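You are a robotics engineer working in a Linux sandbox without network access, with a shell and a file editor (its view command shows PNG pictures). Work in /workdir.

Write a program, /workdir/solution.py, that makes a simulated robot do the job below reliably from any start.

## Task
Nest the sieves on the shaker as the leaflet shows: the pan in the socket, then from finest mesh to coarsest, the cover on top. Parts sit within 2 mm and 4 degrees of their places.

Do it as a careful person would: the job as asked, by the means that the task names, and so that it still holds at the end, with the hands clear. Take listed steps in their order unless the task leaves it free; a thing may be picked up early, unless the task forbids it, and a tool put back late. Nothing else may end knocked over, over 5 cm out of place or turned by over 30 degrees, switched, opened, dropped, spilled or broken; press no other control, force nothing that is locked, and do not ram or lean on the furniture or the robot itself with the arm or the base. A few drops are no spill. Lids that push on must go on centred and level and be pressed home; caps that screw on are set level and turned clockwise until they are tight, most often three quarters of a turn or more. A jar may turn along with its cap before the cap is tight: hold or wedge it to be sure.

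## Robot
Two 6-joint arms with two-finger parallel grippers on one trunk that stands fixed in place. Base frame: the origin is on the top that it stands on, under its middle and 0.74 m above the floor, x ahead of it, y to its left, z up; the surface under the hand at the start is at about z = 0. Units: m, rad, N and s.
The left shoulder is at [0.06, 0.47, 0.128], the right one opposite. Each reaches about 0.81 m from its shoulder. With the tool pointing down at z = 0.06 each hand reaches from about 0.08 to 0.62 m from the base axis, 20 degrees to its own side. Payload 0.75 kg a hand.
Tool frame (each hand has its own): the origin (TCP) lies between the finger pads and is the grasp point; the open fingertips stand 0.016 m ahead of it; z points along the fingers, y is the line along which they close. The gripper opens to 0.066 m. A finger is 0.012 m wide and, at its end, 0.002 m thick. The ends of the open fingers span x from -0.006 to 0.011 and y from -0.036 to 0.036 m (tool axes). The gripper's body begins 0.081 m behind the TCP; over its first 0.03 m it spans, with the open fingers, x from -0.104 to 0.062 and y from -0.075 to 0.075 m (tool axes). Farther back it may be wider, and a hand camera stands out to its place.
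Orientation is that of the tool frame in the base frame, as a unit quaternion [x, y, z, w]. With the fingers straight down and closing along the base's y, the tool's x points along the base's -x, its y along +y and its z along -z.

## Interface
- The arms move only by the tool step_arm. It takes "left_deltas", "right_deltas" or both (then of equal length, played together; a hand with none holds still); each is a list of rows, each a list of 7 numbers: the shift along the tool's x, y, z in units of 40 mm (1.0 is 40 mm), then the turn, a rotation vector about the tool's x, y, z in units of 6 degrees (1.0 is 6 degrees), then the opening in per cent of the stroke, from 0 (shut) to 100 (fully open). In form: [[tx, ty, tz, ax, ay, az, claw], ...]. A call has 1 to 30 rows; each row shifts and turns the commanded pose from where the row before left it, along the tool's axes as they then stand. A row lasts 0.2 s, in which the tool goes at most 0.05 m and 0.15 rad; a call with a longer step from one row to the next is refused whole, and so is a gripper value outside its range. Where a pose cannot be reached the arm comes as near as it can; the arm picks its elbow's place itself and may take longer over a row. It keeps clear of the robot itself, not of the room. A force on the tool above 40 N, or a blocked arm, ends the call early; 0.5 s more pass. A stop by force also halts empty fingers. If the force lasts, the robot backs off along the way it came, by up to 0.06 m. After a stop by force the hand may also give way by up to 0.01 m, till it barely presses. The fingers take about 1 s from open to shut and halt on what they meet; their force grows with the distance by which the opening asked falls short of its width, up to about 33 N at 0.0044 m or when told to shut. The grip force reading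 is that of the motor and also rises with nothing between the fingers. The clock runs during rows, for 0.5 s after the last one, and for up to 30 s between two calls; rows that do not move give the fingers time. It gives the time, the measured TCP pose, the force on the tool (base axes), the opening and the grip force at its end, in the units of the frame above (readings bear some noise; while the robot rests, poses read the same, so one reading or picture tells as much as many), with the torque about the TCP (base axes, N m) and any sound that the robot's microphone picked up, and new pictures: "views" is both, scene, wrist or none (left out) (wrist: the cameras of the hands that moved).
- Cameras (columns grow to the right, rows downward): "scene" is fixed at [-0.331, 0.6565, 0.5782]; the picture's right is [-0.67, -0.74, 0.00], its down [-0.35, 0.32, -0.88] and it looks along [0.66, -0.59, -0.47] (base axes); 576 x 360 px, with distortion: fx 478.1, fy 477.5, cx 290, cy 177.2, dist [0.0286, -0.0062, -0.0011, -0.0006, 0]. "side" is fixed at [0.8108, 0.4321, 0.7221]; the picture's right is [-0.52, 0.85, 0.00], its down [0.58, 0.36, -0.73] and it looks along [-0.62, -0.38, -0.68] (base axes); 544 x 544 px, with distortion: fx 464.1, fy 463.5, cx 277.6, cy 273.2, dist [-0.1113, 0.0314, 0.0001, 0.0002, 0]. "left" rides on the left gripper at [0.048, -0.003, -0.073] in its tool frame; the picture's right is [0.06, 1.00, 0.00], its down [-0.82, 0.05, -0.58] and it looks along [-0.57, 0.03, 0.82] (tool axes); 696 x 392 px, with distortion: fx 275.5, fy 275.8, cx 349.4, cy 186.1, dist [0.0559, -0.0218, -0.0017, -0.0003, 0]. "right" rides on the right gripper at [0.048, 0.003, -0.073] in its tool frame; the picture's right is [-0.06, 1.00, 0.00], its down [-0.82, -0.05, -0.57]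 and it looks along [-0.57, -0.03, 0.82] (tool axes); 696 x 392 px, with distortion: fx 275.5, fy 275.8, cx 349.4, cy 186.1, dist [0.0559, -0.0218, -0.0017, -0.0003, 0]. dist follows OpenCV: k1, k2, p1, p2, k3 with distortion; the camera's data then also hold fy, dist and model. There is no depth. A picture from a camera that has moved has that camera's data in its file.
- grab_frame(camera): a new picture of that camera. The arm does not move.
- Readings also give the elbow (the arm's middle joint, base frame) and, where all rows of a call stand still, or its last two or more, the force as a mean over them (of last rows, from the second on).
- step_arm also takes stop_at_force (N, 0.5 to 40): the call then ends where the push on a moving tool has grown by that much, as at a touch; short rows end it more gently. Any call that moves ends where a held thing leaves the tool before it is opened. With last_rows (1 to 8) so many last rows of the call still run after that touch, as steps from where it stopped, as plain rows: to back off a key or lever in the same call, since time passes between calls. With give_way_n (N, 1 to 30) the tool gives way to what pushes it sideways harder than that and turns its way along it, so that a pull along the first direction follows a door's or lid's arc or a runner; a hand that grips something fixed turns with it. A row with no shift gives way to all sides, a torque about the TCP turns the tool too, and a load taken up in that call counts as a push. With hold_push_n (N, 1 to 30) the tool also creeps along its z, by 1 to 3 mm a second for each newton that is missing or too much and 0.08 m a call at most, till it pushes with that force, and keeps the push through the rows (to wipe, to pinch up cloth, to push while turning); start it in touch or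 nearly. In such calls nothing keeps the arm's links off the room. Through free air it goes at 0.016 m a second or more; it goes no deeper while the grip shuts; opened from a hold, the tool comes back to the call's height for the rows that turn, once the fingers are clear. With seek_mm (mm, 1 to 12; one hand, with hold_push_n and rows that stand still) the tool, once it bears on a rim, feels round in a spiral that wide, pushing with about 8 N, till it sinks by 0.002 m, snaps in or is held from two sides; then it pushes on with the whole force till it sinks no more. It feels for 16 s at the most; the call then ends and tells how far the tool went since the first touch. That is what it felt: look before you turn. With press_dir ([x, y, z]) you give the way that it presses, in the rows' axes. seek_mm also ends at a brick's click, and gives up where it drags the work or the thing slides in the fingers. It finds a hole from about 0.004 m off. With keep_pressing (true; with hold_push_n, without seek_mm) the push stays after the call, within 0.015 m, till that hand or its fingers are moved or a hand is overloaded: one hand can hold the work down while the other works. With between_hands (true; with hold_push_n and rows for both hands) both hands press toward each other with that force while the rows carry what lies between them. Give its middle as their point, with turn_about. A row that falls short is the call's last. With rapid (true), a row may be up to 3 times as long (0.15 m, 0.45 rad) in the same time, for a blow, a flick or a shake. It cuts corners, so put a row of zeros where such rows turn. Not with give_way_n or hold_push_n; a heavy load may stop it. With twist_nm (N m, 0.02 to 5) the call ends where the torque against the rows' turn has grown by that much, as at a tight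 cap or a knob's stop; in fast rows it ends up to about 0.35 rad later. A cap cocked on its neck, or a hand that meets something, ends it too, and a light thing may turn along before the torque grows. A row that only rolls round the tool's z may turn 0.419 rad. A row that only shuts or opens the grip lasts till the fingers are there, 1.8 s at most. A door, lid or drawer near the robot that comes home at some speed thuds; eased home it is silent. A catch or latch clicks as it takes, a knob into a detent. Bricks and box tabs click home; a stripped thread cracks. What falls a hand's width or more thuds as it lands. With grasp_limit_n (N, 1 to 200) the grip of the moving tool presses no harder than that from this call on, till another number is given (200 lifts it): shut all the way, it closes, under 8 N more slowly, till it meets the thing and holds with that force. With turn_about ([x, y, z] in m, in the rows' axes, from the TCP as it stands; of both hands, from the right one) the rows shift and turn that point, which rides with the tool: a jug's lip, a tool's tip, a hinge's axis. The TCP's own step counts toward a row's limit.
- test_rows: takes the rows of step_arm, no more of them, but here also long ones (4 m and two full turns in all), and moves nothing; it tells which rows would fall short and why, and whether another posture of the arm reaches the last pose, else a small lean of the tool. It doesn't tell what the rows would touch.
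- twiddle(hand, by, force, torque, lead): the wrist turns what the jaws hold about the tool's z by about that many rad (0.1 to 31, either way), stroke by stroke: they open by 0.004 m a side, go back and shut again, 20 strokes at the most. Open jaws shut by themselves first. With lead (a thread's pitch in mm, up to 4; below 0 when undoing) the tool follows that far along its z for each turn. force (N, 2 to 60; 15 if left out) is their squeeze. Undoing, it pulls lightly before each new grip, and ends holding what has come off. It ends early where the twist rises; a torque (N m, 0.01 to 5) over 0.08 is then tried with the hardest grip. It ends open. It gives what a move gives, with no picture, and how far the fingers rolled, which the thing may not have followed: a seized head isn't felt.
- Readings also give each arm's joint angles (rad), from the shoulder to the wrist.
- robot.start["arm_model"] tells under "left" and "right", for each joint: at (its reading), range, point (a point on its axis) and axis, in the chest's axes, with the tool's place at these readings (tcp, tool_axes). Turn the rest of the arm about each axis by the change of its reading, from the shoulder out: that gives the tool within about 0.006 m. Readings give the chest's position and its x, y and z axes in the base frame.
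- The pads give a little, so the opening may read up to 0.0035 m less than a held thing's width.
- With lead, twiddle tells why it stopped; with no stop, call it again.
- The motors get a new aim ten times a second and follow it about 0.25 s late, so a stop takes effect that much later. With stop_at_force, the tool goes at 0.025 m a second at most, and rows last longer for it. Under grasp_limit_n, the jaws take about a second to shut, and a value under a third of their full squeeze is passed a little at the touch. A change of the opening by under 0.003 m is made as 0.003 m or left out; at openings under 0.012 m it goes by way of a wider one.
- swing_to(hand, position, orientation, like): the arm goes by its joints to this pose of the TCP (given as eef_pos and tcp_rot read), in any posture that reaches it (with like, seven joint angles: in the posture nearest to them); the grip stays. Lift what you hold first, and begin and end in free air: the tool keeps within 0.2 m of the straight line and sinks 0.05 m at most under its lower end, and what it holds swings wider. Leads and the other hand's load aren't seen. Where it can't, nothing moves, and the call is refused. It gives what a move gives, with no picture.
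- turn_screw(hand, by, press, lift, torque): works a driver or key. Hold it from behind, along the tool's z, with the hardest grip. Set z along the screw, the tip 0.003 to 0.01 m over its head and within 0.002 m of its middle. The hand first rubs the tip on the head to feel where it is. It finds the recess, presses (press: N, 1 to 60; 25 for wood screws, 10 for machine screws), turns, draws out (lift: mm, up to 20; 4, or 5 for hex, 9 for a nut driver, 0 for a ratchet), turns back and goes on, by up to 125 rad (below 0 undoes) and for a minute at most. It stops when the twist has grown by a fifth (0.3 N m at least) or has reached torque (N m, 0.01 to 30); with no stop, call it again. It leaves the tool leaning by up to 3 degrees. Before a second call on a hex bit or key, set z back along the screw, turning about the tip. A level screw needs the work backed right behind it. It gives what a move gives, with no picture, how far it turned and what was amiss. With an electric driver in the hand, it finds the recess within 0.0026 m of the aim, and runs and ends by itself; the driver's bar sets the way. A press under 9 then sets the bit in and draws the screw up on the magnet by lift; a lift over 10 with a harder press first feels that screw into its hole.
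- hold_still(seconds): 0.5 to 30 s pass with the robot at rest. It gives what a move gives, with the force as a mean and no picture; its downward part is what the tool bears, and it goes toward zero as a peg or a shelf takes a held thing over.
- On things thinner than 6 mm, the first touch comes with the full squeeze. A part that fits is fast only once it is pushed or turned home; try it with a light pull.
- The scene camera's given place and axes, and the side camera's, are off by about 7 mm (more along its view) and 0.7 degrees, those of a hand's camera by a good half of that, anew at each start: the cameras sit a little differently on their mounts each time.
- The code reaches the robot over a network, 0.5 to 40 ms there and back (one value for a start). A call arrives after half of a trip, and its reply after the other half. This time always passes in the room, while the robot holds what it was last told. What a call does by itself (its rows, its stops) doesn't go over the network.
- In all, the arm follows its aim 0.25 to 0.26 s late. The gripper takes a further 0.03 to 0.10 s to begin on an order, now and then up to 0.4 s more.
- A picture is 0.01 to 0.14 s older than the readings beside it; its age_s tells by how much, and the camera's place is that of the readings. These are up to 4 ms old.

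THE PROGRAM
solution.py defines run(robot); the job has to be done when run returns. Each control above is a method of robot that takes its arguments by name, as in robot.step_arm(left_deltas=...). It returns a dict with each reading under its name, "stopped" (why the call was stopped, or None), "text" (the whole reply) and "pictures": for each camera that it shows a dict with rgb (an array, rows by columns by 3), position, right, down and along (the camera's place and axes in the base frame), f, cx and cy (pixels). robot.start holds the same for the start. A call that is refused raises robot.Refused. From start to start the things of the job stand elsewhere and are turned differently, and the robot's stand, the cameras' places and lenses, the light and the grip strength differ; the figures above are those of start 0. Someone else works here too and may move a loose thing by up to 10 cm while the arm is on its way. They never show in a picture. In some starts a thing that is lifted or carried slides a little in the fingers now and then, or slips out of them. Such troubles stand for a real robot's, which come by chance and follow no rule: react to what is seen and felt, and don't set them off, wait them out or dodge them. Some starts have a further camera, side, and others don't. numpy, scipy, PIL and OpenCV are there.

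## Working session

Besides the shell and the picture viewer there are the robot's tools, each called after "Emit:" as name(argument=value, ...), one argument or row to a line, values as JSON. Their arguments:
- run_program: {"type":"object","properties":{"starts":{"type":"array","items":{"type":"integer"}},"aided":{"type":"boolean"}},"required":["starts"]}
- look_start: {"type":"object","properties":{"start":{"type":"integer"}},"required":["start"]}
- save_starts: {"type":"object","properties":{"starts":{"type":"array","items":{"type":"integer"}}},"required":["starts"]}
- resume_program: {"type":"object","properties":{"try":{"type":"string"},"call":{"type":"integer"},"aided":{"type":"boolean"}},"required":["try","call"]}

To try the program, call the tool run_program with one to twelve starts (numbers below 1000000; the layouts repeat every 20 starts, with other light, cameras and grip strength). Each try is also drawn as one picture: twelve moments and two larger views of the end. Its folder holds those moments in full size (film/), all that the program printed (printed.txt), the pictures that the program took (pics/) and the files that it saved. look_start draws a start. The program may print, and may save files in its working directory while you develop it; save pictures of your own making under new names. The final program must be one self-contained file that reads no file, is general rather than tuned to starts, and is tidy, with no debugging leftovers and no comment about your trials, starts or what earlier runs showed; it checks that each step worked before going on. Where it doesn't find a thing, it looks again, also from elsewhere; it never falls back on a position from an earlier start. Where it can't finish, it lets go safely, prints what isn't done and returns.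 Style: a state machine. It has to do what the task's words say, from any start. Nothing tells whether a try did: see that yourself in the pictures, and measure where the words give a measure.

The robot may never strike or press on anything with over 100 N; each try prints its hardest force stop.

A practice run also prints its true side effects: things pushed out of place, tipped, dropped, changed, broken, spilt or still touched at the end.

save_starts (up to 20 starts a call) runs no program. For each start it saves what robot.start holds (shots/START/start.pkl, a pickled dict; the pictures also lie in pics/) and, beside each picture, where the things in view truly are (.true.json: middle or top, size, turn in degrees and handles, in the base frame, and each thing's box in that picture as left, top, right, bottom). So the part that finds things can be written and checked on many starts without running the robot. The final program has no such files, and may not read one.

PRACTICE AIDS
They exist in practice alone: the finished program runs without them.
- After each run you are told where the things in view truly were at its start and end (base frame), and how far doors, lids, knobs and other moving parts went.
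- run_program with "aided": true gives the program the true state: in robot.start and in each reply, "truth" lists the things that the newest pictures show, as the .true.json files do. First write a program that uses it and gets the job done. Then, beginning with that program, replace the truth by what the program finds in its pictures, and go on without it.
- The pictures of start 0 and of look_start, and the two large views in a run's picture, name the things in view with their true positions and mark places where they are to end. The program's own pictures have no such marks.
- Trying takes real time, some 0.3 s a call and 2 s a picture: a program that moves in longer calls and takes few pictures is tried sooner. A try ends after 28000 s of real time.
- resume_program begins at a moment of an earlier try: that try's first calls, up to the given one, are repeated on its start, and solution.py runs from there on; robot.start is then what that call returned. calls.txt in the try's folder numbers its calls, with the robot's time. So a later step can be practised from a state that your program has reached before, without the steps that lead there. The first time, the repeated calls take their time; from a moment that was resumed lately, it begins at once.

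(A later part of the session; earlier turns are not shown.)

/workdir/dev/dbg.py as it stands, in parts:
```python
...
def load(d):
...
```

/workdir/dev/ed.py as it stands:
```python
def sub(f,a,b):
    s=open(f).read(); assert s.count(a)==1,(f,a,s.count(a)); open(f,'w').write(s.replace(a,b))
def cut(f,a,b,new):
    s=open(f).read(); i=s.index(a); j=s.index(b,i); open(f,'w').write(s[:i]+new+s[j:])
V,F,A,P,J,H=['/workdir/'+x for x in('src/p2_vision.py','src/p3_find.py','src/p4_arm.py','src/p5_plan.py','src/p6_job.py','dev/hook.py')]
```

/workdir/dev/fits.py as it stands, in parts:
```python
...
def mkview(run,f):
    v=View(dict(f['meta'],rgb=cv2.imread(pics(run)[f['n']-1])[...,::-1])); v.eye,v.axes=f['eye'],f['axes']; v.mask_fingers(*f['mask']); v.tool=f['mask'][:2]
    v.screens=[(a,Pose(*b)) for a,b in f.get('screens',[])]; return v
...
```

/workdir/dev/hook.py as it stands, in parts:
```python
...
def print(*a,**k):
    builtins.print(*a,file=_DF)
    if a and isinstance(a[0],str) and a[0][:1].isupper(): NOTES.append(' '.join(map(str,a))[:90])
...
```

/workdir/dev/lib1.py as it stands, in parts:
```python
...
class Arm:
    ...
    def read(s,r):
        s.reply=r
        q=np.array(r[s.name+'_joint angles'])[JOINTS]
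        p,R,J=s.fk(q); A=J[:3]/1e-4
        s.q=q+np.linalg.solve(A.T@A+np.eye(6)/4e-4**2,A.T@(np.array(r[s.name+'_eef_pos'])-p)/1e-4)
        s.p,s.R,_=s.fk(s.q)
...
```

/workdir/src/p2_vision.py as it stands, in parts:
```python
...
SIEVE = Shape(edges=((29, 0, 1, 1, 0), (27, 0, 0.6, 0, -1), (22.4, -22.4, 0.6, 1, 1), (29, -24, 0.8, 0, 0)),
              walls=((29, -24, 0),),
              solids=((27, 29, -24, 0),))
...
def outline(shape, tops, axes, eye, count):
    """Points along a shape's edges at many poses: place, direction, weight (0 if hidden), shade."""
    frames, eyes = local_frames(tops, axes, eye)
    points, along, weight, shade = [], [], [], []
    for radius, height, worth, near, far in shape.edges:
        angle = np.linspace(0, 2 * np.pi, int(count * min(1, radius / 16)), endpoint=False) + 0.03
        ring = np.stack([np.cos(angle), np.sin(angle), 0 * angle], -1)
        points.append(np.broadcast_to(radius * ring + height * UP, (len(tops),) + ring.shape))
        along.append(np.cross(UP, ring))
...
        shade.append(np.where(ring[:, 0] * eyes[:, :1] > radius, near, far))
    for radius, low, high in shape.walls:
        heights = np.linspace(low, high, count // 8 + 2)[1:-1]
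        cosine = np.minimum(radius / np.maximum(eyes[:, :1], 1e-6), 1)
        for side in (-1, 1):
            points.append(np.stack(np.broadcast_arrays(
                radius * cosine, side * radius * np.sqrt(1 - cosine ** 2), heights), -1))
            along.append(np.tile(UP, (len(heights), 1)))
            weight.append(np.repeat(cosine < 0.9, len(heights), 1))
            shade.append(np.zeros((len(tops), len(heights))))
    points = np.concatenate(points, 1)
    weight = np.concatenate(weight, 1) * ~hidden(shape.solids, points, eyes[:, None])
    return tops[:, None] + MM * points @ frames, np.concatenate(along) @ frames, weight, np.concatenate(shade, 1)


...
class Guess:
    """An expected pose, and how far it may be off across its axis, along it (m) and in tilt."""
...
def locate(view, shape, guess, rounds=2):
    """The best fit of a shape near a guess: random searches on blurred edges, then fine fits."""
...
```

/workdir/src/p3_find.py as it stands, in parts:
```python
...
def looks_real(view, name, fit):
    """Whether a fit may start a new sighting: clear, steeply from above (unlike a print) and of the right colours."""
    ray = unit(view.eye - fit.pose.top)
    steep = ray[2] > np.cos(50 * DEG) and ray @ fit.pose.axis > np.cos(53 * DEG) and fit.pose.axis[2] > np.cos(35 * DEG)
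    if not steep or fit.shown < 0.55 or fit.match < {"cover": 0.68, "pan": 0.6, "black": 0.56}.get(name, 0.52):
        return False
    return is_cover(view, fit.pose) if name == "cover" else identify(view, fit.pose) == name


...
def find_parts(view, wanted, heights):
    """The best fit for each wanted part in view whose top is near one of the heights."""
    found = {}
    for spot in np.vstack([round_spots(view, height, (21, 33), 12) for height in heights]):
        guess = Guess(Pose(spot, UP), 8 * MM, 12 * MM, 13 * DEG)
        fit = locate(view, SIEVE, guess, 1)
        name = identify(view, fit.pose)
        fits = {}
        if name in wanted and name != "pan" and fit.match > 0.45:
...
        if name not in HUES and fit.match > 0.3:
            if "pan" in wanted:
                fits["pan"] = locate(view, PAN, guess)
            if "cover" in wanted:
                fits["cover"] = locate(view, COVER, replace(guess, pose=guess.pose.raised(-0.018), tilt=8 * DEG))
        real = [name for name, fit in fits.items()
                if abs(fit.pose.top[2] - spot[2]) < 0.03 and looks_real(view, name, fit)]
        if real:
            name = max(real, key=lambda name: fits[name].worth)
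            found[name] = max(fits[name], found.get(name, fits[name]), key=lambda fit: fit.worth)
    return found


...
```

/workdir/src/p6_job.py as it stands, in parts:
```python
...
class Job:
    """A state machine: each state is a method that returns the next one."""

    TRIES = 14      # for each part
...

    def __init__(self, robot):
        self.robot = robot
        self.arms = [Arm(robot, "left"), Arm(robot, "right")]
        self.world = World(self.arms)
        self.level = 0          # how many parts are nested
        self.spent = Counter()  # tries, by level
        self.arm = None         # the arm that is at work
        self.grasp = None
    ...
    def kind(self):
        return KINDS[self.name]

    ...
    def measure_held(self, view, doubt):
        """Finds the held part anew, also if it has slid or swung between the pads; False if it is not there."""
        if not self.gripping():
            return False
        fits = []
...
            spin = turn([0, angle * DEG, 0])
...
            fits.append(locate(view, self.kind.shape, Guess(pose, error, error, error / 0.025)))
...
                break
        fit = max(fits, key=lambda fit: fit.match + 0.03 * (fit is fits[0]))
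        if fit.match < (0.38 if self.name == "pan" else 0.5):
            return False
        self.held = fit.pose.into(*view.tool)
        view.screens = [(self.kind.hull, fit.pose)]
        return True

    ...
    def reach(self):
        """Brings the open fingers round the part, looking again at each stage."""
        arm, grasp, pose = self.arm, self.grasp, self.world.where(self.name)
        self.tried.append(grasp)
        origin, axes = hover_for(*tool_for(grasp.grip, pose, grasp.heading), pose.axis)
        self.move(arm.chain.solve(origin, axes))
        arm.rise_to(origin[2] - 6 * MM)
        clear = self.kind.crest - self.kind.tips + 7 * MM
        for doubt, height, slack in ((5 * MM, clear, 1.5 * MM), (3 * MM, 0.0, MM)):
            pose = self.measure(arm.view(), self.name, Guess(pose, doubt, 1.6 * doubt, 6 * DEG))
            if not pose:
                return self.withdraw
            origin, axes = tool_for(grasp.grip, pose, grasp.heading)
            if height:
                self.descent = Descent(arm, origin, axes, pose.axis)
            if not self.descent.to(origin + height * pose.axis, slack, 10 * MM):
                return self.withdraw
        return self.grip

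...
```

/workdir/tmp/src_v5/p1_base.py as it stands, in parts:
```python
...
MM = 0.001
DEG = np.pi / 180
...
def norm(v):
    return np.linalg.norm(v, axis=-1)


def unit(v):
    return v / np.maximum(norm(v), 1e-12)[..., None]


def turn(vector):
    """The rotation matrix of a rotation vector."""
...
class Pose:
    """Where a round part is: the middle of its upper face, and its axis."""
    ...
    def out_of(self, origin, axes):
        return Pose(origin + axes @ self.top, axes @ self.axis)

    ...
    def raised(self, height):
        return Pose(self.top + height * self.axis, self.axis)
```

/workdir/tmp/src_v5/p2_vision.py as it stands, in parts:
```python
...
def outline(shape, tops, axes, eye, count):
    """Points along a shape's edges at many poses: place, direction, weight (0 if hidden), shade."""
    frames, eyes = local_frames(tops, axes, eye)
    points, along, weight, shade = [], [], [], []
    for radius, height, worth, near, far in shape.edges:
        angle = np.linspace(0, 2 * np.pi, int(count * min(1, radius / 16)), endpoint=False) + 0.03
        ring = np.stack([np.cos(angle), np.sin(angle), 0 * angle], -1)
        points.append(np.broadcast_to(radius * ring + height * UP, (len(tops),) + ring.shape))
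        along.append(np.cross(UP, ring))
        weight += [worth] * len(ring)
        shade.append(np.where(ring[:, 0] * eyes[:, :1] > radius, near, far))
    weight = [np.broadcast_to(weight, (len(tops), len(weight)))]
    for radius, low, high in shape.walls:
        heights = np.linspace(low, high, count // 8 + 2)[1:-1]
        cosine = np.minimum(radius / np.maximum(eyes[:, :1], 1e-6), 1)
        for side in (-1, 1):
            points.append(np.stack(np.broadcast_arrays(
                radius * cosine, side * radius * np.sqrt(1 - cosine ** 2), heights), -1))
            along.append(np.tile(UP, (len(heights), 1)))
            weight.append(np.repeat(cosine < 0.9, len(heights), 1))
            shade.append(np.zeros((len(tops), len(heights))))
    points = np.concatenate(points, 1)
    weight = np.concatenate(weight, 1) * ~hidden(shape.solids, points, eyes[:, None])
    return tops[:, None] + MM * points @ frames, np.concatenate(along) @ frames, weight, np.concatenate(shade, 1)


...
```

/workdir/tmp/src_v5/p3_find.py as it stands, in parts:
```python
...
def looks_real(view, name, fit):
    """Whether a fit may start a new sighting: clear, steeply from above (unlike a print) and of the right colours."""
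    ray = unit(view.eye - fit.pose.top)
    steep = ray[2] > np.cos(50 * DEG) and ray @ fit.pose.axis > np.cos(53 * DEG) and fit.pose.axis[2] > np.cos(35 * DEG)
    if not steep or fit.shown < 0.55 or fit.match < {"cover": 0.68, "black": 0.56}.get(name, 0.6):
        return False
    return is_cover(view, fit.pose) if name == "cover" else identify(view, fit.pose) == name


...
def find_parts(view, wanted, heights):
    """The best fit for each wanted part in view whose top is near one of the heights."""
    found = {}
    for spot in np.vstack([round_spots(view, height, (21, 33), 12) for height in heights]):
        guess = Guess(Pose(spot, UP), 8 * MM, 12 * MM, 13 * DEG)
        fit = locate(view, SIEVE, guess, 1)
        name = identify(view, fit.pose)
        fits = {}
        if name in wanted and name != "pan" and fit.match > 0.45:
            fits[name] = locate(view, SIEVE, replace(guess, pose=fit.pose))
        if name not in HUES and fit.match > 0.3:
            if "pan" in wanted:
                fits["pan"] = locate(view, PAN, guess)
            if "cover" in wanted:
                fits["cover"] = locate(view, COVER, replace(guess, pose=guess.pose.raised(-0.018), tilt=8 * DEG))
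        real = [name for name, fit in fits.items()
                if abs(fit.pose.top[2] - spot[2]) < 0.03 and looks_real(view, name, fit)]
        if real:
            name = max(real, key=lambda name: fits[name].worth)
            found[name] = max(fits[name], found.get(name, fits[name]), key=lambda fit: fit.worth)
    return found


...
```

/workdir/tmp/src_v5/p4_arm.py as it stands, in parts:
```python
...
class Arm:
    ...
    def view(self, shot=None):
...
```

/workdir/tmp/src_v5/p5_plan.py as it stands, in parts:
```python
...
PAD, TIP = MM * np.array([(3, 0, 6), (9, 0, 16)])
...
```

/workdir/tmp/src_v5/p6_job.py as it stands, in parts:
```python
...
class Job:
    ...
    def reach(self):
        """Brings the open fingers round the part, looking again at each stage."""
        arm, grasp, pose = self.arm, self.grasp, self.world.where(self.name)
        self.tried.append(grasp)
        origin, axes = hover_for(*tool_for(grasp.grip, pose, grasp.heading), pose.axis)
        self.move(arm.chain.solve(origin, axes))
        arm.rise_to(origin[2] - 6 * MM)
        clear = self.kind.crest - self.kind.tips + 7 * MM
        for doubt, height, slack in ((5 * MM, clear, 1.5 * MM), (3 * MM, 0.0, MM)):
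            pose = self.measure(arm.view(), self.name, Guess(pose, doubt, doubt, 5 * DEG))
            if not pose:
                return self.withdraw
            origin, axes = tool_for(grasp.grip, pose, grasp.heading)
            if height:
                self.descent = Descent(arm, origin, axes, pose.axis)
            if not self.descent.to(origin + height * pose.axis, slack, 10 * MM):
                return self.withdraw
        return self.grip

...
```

```bash
cd /workdir && python3 - <<'EOF'
exec(open('/workdir/dev/ed.py').read())
sub(F,'{"cover": 0.68, "black": 0.56}.get(name, 0.6)','{"cover": 0.68, "pan": 0.6, "black": 0.56}.get(name, 0.52)')
sub(F,'fits[name] = locate(view, SIEVE, replace(guess, pose=fit.pose))','fits[name] = max(fit, locate(view, SIEVE, replace(guess, pose=fit.pose)), key=lambda fit: fit.match)')
sub(V,'''        weight += [worth] * len(ring)
''','''        # Seen edge-on, a circle's two halves fall on one line, which bears out little.
        roundness = np.abs(eyes[:, 2:] - height) / norm(eyes)[:, None]
        weight.append(np.repeat(worth * np.clip(roundness / 0.2, 0.35, 1), len(ring), 1))
''')
sub(V,'''    weight = [np.broadcast_to(weight, (len(tops), len(weight)))]
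''','')
cut(J,'        fits = []\n        for error, angle','        fit = max(fits','''        fits = []
        for error, angle, slide in [(doubt, 0, 0)] + [(4 * MM, *mishap) for mishap in self.MISHAPS]:
            spin = turn([0, angle * DEG, 0])
            pose = self.held.raised(-slide * MM).out_of(PAD - spin @ PAD, spin).out_of(*view.tool)
            fits.append(locate(view, self.kind.shape, Guess(pose, error, error, error / 0.025)))
            if fits[-1].match > 0.62:
                break
''')
sub(J,'''    TRIES = 14      # for each part
''','''    TRIES = 14      # for each part
    MISHAPS = (0, 0), (0, 8), (0, 16), (20, 0), (-20, 0), (40, 0), (-40, 0)     # swing (degrees) and slide (mm)
''')
sub(J,'Guess(pose, doubt, doubt, 5 * DEG))\n            if not pose:','Guess(pose, doubt, 1.6 * doubt, 6 * DEG))\n            if not pose:')
EOF
cat > dev/refit.py <<'EOF'
import sys
args=sys.argv[1:]; __name__='x'
exec(open('/workdir/dev/fits.py').read())
for run in args:
    L=pickle.load(open(run+'/log.pkl','rb')); out=[]
    for i,f in enumerate(L['fits']):
        el=np.degrees(np.arcsin(unit(f['eye']-f['fit'][0])@f['fit'][1]))
        if abs(el)<13:
            v=mkview(run,f); g=Guess(Pose(*f['guess'][0]),*f['guess'][1:]); n=locate(v,globals()[f['shape']],g)
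            out.append('%s#%d e%.0f %.2f>%.2f d%.1f t%.1f'%(f['state'][:3],i,el,f['match'],n.match,norm(n.pose.top-f['fit'][0])/MM,norm(n.pose.axis-f['fit'][1])/DEG))
    print(run[-2:],' | '.join(out))
EOF
python3 dev/refit.py runs/018_start50 runs/017_start25
```

```text
50 lif#31 e10 0.75>0.74 d0.0 t0.0 | lif#34 e-0 0.53>0.54 d0.0 t0.1 | lif#35 e-0 0.38>0.55 d1.7 t0.4 | lif#36 e-4 0.41>0.38 d2.9 t8.9 | car#40 e0 0.45>0.50 d3.1 t3.9 | car#41 e-0 0.45>0.50 d2.4 t6.3 | lif#52 e10 0.76>0.75 d0.0 t0.0 | car#53 e10 0.75>0.74 d0.0 t0.0 | ali#55 e10 0.71>0.70 d0.0 t0.0 | low#57 e10 0.75>0.74 d0.0 t0.0 | lif#73 e5 0.66>0.63 d0.0 t0.1 | car#74 e5 0.64>0.60 d0.0 t0.0 | ali#76 e5 0.62>0.60 d0.0 t0.1 | low#78 e5 0.67>0.65 d0.2 t0.2 | lif#82 e4 0.76>0.71 d0.0 t0.0 | car#83 e4 0.68>0.62 d0.0 t0.1 | ali#85 e5 0.70>0.63 d0.1 t0.1 | low#87 e4 0.73>0.69 d0.0 t0.1
25 lif#31 e9 0.72>0.70 d0.0 t0.0 | car#32 e9 0.71>0.70 d0.0 t0.0 | ali#34 e9 0.72>0.71 d0.0 t0.0 | low#36 e9 0.75>0.74 d0.0 t0.0 | rea#47 e0 0.62>0.21 d5.5 t11.7 | lif#50 e10 0.73>0.72 d0.0 t0.0 | car#51 e10 0.68>0.68 d0.0 t0.0 | ali#53 e10 0.70>0.69 d0.0 t0.0 | low#55 e10 0.73>0.72 d0.0 t0.0 | lif#59 e5 0.69>0.63 d0.0 t0.0 | car#60 e5 0.72>0.65 d0.0 t0.0 | ali#62 e4 0.73>0.66 d0.0 t0.0 | low#64 e4 0.75>0.71 d0.0 t0.0
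```

```bash
cd /workdir && ls && wc -l src/* && cat dev/build.py && cat src/p1_base.py src/p2_vision.py
```

```text
dev
pics
runs
shots
solution.py
src
start0
tmp
   64 src/p1_base.py
  302 src/p2_vision.py
  126 src/p3_find.py
  309 src/p4_arm.py
  158 src/p5_plan.py
  437 src/p6_job.py
 1396 total
import glob,sys,re
s=''.join(open(f).read() for f in sorted(glob.glob('/workdir/src/p[0-9]*.py')))
s=re.sub(r'\n{4,}','\n\n\n',s)
if 'debug' in sys.argv:
    st=re.findall(r'\n    def (\w+)\(self\):',s[s.index('# ---- the states'):])
    s+='\nSTATES=%r\n'%[x for x in st if x!='plan']+open('/workdir/dev/hook.py').read()
open('/workdir/solution.py','w').write(s); compile(s,'s','exec'); print(len(s.splitlines()),'lines')
from collections import Counter
from contextlib import suppress
from dataclasses import dataclass, replace

import cv2
import numpy as np
from scipy.optimize import lsq_linear
from scipy.spatial.transform import Rotation

MM = 0.001
DEG = np.pi / 180
UP = np.array([0.0, 0.0, 1.0])


# ---------------------------------------------------------------- geometry

def norm(v):
    return np.linalg.norm(v, axis=-1)


def unit(v):
    return v / np.maximum(norm(v), 1e-12)[..., None]


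def turn(vector):
    """The rotation matrix of a rotation vector."""
    angle = norm(vector)
    if angle < 1e-12:
        return np.eye(3)
    x, y, z = np.asarray(vector) / angle
    cross = np.array([[0, -z, y], [z, 0, -x], [-y, x, 0]])
    return np.eye(3) + np.sin(angle) * cross + (1 - np.cos(angle)) * cross @ cross


def rotvec(matrix):
    return Rotation.from_matrix(matrix).as_rotvec()


def swing(a, b):
    """The rotation vector of the shortest turn from unit vector a to b."""
    axis = np.cross(a, b)
    return unit(axis) * np.arctan2(norm(axis), a @ b)


def pointing(heading, lean):
    """The tool's axes when it points down, leaning forward along a heading."""
    return turn(UP * heading) @ turn([0, -lean, 0]) @ np.diag([-1.0, 1.0, -1.0])


@dataclass(frozen=True)
class Pose:
    """Where a round part is: the middle of its upper face, and its axis."""
    top: np.ndarray
    axis: np.ndarray

    def out_of(self, origin, axes):
        return Pose(origin + axes @ self.top, axes @ self.axis)

    def into(self, origin, axes):
        return Pose(axes.T @ (self.top - origin), axes.T @ self.axis)

    def raised(self, height):
        return Pose(self.top + height * self.axis, self.axis)


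# ---------------------------------------------------------------- the parts

@dataclass(frozen=True)
class Shape:
    """A turned part, in mm; heights count from its upper face."""
    edges: tuple    # radius, height, weight, shade on the near side and on the far side (1: brighter inside)
    walls: tuple    # radius, lower end, upper end
    solids: tuple   # inner radius, outer radius, lower end, upper end


SIEVE = Shape(edges=((29, 0, 1, 1, 0), (27, 0, 0.6, 0, -1), (22.4, -22.4, 0.6, 1, 1), (29, -24, 0.8, 0, 0)),
              walls=((29, -24, 0),),
              solids=((27, 29, -24, 0),))
PAN = Shape(edges=((29, 0, 1, 1, 1), (27, 0, 0.6, -1, -1), (26, -29.2, 0.4, 0, 0), (29, -30.3, 0.5, 0, 0)),
            walls=((29, -30.3, 0),),
            solids=((27, 29, -30.3, 0),))
COVER = Shape(edges=((29, 0, 1, 1, 0), (8, 17, 0.8, 1, 0), (9, 0, 1, -1, -1)),
              walls=((9, 0, 16),),
              solids=((0, 29, -3, 0), (0, 9, 0, 16)))
SOCKET = Shape(edges=((36, 0, 1, 1, 0), (31, 0, 1, -1, -1), (29.5, -1.6, 0.5, 1, -1), (36, -12, 0.8, -1, -1),
                      (54.8, -12, 0.8, 1, -1)),
               walls=(),
               solids=((29.5, 36, -12, -1.6), (31, 36, -1.6, 0)))

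# Seen from the side: the socket with the nest in it, a sieve in the nest, and the cover on it.
FOOT = Shape(edges=((36, 0, 1, 1, 0), (36, -12, 0.8, -1, -1), (54.8, -12, 1, 1, -1)),
             walls=(),
             solids=((0, 36, -12, 0), (0, 29.5, 0, 190)))
BAND = Shape(edges=((29, 0, 1, 0, 0), (29, -24, 1, 0, 0)), walls=((29, -24, 0),), solids=((0, 29, -60, 30),))
KNOB = Shape(edges=((9, 0, 0.3, 0, 0),), walls=((9, 1, 8), (9, 8, 15), (29, -3, 0)), solids=((0, 9, -3, 30),))

# The edges of one open finger in the tool frame (mm): back of the pad, tip, outer flank.
FINGER_EDGES = (((-1.4, 33, 15), (-10.5, 33, -40), 16),
                ((-0.5, 33, 16), (7.5, 33, 16), 6),
                ((10.1, 35, 13), (20.5, 48, -30), 16))
FINGER_OUTLINE = ((-13, 33, -55), (-1.3, 33, 16), (9.4, 34, 16), (20.5, 48, -30), (26, 62, -45), (28, 75, -55))
FULL_OPENING = 66 * MM


def hidden(solids, points, eye):
    """Which points the solids hide from the eye, all in the part's own frame (mm)."""
    ray = eye - points
    rise = np.where(np.abs(ray[..., 2]) < 1e-6, 1e-6, ray[..., 2])
    a = np.maximum(ray[..., 0] ** 2 + ray[..., 1] ** 2, 1e-9)
    b = points[..., 0] * ray[..., 0] + points[..., 1] * ray[..., 1]
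    c = points[..., 0] ** 2 + points[..., 1] ** 2
    result = np.zeros(a.shape, bool)
    for inner, outer, low, high in solids:
        ends = (low + 0.1 - points[..., 2]) / rise, (high - 0.1 - points[..., 2]) / rise
        first, last = np.maximum(np.minimum(*ends), 0), np.minimum(np.maximum(*ends), 1)
        nearest = np.clip(-b / a, first, last)
        least, most = (a * nearest + 2 * b) * nearest + c, np.maximum(
            (a * first + 2 * b) * first, (a * last + 2 * b) * last) + c
        result |= (last > first) & (least < (outer - 0.05) ** 2) & (most > (inner + 0.05) ** 2)
    return result


def local_frames(tops, axes, eye):
    """For each pose a frame (rows x, y, z) whose x points to the eye's side, and the eye in it."""
    offset = eye - tops
    height = (offset * axes).sum(-1, keepdims=True)
    toward = unit(offset - height * axes + 1e-9 * np.cross(axes, [0.6, 0.8, 0.0]))
    frames = np.stack([toward, np.cross(axes, toward), axes], -2)
    return frames, np.einsum("...ij,...j->...i", frames, offset) / MM


def outline(shape, tops, axes, eye, count):
    """Points along a shape's edges at many poses: place, direction, weight (0 if hidden), shade."""
    frames, eyes = local_frames(tops, axes, eye)
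    points, along, weight, shade = [], [], [], []
    for radius, height, worth, near, far in shape.edges:
        angle = np.linspace(0, 2 * np.pi, int(count * min(1, radius / 16)), endpoint=False) + 0.03
        ring = np.stack([np.cos(angle), np.sin(angle), 0 * angle], -1)
        points.append(np.broadcast_to(radius * ring + height * UP, (len(tops),) + ring.shape))
        along.append(np.cross(UP, ring))
        # Seen edge-on, a circle's two halves fall on one line, which bears out little.
        roundness = np.abs(eyes[:, 2:] - height) / norm(eyes)[:, None]
        weight.append(np.repeat(worth * np.clip(roundness / 0.2, 0.35, 1), len(ring), 1))
        shade.append(np.where(ring[:, 0] * eyes[:, :1] > radius, near, far))
    for radius, low, high in shape.walls:
        heights = np.linspace(low, high, count // 8 + 2)[1:-1]
        cosine = np.minimum(radius / np.maximum(eyes[:, :1], 1e-6), 1)
        for side in (-1, 1):
            points.append(np.stack(np.broadcast_arrays(
                radius * cosine, side * radius * np.sqrt(1 - cosine ** 2), heights), -1))
            along.append(np.tile(UP, (len(heights), 1)))
            weight.append(np.repeat(cosine < 0.9, len(heights), 1))
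            shade.append(np.zeros((len(tops), len(heights))))
    points = np.concatenate(points, 1)
    weight = np.concatenate(weight, 1) * ~hidden(shape.solids, points, eyes[:, None])
    return tops[:, None] + MM * points @ frames, np.concatenate(along) @ frames, weight, np.concatenate(shade, 1)


# ---------------------------------------------------------------- pictures

BLEED = 0.32    # px by which a blurred edge at full contrast shifts toward its dark side


def sample(image, pixels, how=cv2.INTER_LINEAR):
    grid = np.ascontiguousarray(pixels, np.float32).reshape(len(pixels), -1, 2)
    values = cv2.remap(image, grid, None, how, borderMode=cv2.BORDER_REPLICATE)
    return values.reshape(pixels.shape[:-1] + image.shape[2:])


def edge_field(image, blur):
    """How strong an edge each pixel holds, with twice its normal's angle as a vector."""
    smooth = cv2.GaussianBlur(image, (0, 0), blur)
    level = cv2.GaussianBlur(image.mean(2), (0, 0), 3 * blur) + 40
    gx, gy = (cv2.Sobel(smooth, cv2.CV_32F, *order) * (blur / 8) for order in ((1, 0), (0, 1)))
    twice = np.dstack([(gx * gx - gy * gy).mean(2), 2 * (gx * gy).mean(2)])
    return cv2.GaussianBlur(twice / (norm(twice) + (0.03 * level) ** 2)[..., None], (0, 0), 0.7 * blur)


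class View:
    """A hand camera's picture, with the camera's place in the base frame."""

    def __init__(self, picture, shift=0.0):
        self.image = cv2.GaussianBlur(picture["rgb"].astype(np.float32), (0, 0), 0.5)
        self.eye = np.array(picture["position"]) + shift
        self.axes = Rotation.from_matrix([picture[k] for k in ("right", "down", "along")]).as_matrix()
        self.focal = np.array([picture["f"], picture.get("fy", picture["f"])])
        self.centre = np.array([picture["cx"], picture["cy"]])
        self.lens = np.array(picture.get("dist", np.zeros(5)), float)
        self.clear = np.zeros(self.image.shape[:2], np.uint8)
        self.clear[2:-2, 2:-2] = 1
        self.screens = []
        self.fields = {}

    def project(self, points):
        seen = (points - self.eye) @ self.axes.T
        depth = np.maximum(seen[..., 2], 1e-3)
        x, y = np.clip(seen[..., 0] / depth, -1.7, 1.7), np.clip(seen[..., 1] / depth, -1.0, 1.0)
        k1, k2, p1, p2, k3 = self.lens
        r2 = x * x + y * y
        gain = 1 + r2 * (k1 + r2 * (k2 + r2 * k3))
        bent = np.stack([x * gain + 2 * p1 * x * y + p2 * (r2 + 2 * x * x),
                         y * gain + 2 * p2 * x * y + p1 * (r2 + 2 * y * y)], -1)
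        return bent * self.focal + self.centre

    def scale(self, point):
        """Pixels to the millimetre at a point."""
        return self.focal[0] * MM / max((point - self.eye) @ self.axes[2], 0.03)

    def mask_fingers(self, origin, axes, opening):
        """Leaves out what lies behind the fingers."""
        corners = np.array(FINGER_OUTLINE) * MM - [0, (FULL_OPENING - opening) / 2, 0]
        height, width = self.clear.shape
        for side in (-1, 1):
            rim = self.project(origin + corners * [1, side, 1] @ axes.T)
            rim = np.vstack([rim, [width * (0.5 + side), 2 * height], [rim[0, 0], 2 * height]]).astype(np.int32)
            cv2.fillPoly(self.clear, [rim], 0)
            cv2.polylines(self.clear, [rim], True, 0, 4)

    def shows(self, points, pixels):
        shown = sample(self.clear, pixels, cv2.INTER_NEAREST) > 0
        for solids, pose in self.screens:
            frame, eye = local_frames(pose.top, pose.axis, self.eye)
            shown &= ~hidden(solids, (points - pose.top) @ frame.T / MM, eye)
        return shown

    def trace(self, shape, tops, axes, count):
        """A shape's edge points at many poses, with their pixels, normals, weights and shades."""
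        points, along, weight, shade = outline(shape, tops, axes, self.eye, count)
        pixels = self.project(points)
        step = self.project(points + 0.1 * MM * along) - pixels
        normals = unit(step[..., ::-1] * [-1, 1])
        return points, pixels, normals, weight, self.shows(points, pixels), shade

    def rough_score(self, shape, tops, axes, blur):
        if blur not in self.fields:
            self.fields[blur] = edge_field(self.image, blur)
        _, pixels, normals, weight, shown, _ = self.trace(shape, tops, axes, 24)
        found, (x, y) = sample(self.fields[blur], pixels), np.moveaxis(normals, -1, 0)
        match = found[..., 0] * (x * x - y * y) + found[..., 1] * 2 * x * y
        return (weight * shown * match).sum(1) / ((weight * shown).sum(1) + 0.1 * weight.sum(1))

    def edges_near(self, pixels, normals, shade, reach):
        """The offsets (px) along each normal at which edges lie, and how clear each is (0 to 1)."""
        offsets = np.arange(-reach - 1.5, reach + 1.6, 0.5)
        sideways = np.array([-2.4, -1.2, 0, 1.2, 2.4])[:, None] * (normals[:, None, None, ::-1] * [-1, 1])
        strip = pixels[:, None, None] + offsets[:, None, None] * normals[:, None, None] + sideways
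        profile = sample(self.image, strip, cv2.INTER_CUBIC).mean(2)
        slope, level = profile[:, 3:-1] - profile[:, 1:-3], profile.mean(2) + 1
        size = norm(slope) / np.sqrt(3)
        before, at, after = size[:, :-2], size[:, 1:-1], size[:, 2:]
        peak = (at > before) & (at >= after) & (shade[:, None] * slope[:, 1:-1].sum(2) <= 0)
        where = offsets[3:-3] + 0.25 * (before - after) / np.minimum(before - 2 * at + after, -1e-6) * peak
        bleed = BLEED * (level[:, 6:] - level[:, :-6]) / (level[:, 6:] + level[:, :-6])
        faint = 0.03 * (level[:, 3:-3] + 40)
        return where + bleed, peak * at ** 2 / (at ** 2 + faint ** 2)


# ---------------------------------------------------------------- fitting a shape

@dataclass(frozen=True)
class Guess:
    """An expected pose, and how far it may be off across its axis, along it (m) and in tilt."""
    pose: Pose
    across: float
    along: float
    tilt: float

    def basis(self):
        first = unit(np.cross(self.pose.axis, [0.3, 0.95, 0.01]))
        return np.array([first, np.cross(self.pose.axis, first), self.pose.axis])

    def poses(self, errors):
        """Tops and axes for errors given in units of the doubt."""
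        basis = self.basis()
        tops = self.pose.top + errors[:, :3] * [self.across, self.across, self.along] @ basis
        return tops, unit(self.pose.axis + self.tilt * errors[:, 3:] @ basis[:2])


@dataclass(frozen=True)
class Fit:
    pose: Pose
    match: float     # share of the edges in view that the picture bears out
    shown: float     # share of the edges that are in view
    worth: float     # match, less a charge for straying from the guess
    error: np.ndarray


def refine(view, shape, guess, error, widths):
    """Draws the shape's edges onto the picture's, with a capture width (px) that narrows."""
    probes = np.vstack([np.zeros(5), 1e-3 * np.eye(5)])
    for width in widths:
        tops, axes = guess.poses(error + probes)
        points, pixels, normals, weight, shown, shade = view.trace(shape, tops[:1], axes[:1], 48)
        use = (weight[0] > 0) & shown[0]
        share = weight[0, use].sum() / weight.sum()
        if use.sum() < 12:
            return Fit(Pose(tops[0], axes[0]), 0.0, share, -1.0, error)
        points, pixels, normals, weight = points[0, use], pixels[0, use], normals[0, use], weight[0, use]
        moved = tops[1:, None] + points - tops[0] + np.cross(np.cross(axes[0], axes[1:])[:, None], points - tops[0])
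        slopes = ((view.project(moved) - pixels) * normals).sum(2).T / 1e-3
        inward = np.sign(((pixels - view.project(tops[0] + ((points - tops[0]) @ axes[0])[:, None] * axes[0]))
                          * normals).sum(1))
        where, clear = view.edges_near(pixels, normals, shade[0, use] * inward, np.ceil(2.5 * width))
        step = np.zeros(5)
        for _ in range(3):
            pull = clear * np.exp(-0.5 * ((where - (slopes @ step)[:, None]) / width) ** 2)
            pull = pull * clear
            total = pull.sum(1)
            trust = 0.25 * weight * total / (total + 0.25) / width ** 2
            goal = (pull * where).sum(1) / np.maximum(total, 1e-9)
            step = np.linalg.solve((slopes.T * trust) @ slopes + np.eye(5), slopes.T @ (trust * goal) - error)
        error = error + step
    borne = (clear * np.exp(-0.5 * ((where - (slopes @ step)[:, None]) / 0.8) ** 2)).max(1)
    match = weight @ borne / (weight.sum() + 3)
    tops, axes = guess.poses(error[None])
    return Fit(Pose(tops[0], axes[0]), match, share, match - 0.005 * error @ error, error)


def locate(view, shape, guess, rounds=2):
    """The best fit of a shape near a guess: random searches on blurred edges, then fine fits."""
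    scale = view.scale(guess.pose.top)
    blur = 1.0 if scale < 1.3 else 1.6 if scale < 2.1 else 2.4
    grain = np.minimum([2 * MM / guess.across] * 2 + [3 * MM / guess.along] + [5 * DEG / guess.tilt] * 2, 0.6)
    random = np.random.default_rng(0)

    def best(errors, count):
        score = view.rough_score(shape, *guess.poses(errors), blur) - 0.005 * (errors ** 2).sum(1)
        return errors[np.argsort(-score)[:count]]

    fits = [refine(view, shape, guess, np.zeros(5), (1.4 * blur, 0.9 * blur, 0.9))]
    seeds = 1.2 * random.normal(size=(1200, 5))
    for _ in range(rounds):
        seeds = best(np.repeat(best(seeds, 16), 30, 0) + 0.7 * grain * random.normal(size=(480, 5)), 80)
        starts = []
        for seed in seeds:
            if len(starts) < 6 and all(norm((seed - other) / grain) > 1.5 for other in starts):
                starts.append(seed)
        fits += [refine(view, shape, guess, start, (1.4 * blur, 0.9 * blur, 0.9)) for start in starts]
        leader = max(fits, key=lambda fit: fit.worth).error
        seeds, blur = leader + grain * random.normal(size=(800, 5)), 1.0
    return refine(view, shape, guess, leader, (0.8, 0.6, 0.6))


def camera_shift(shots):
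    """How far a hand's camera truly sits from its stated place (tool axes), from its open fingers."""
    picture, origin, axes = shots[0]
    view = View(dict(picture, rgb=np.mean([shot[0]["rgb"] for shot in shots], 0)))
    view.eye, view.axes = axes.T @ (view.eye - origin), view.axes @ axes
    lines = [(np.multiply(a, [1, side, 1]) * MM, np.multiply(b, [1, side, 1]) * MM, count)
             for a, b, count in FINGER_EDGES for side in (-1, 1)]
    points = np.vstack([np.linspace(a, b, count) for a, b, count in lines])
    along = np.vstack([np.tile(unit(b - a), (count, 1)) for a, b, count in lines])
    normals = unit((view.project(points + 0.1 * MM * along) - view.project(points))[:, ::-1] * [-1, 1])
    twice = np.stack([normals[:, 0] ** 2 - normals[:, 1] ** 2, 2 * normals[:, 0] * normals[:, 1]], -1)
    grid = np.stack(np.meshgrid(np.arange(-10, 11), np.arange(-7, 8), np.arange(-14, 15)), -1).reshape(-1, 3) * MM
    found = sample(edge_field(view.image, 2.0), view.project(points - grid[:, None]))
    shift = grid[(found * twice).sum((1, 2)).argmax()]
    for width in (3.0, 2.0, 1.5, 1.5):
        pixels = view.project(points - shift)
        slopes = ((view.project(points - shift - MM * np.eye(3)[:, None]) - pixels) * normals).sum(2).T
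        where, clear = view.edges_near(pixels, normals, np.zeros(len(points)), 7)
        pull = clear ** 2 * np.exp(-0.5 * (where / width) ** 2)
        shift = shift + MM * np.linalg.solve((slopes.T * pull.sum(1)) @ slopes + 0.1 * np.eye(3),
                                             slopes.T @ (pull * where).sum(1))
    return shift
```

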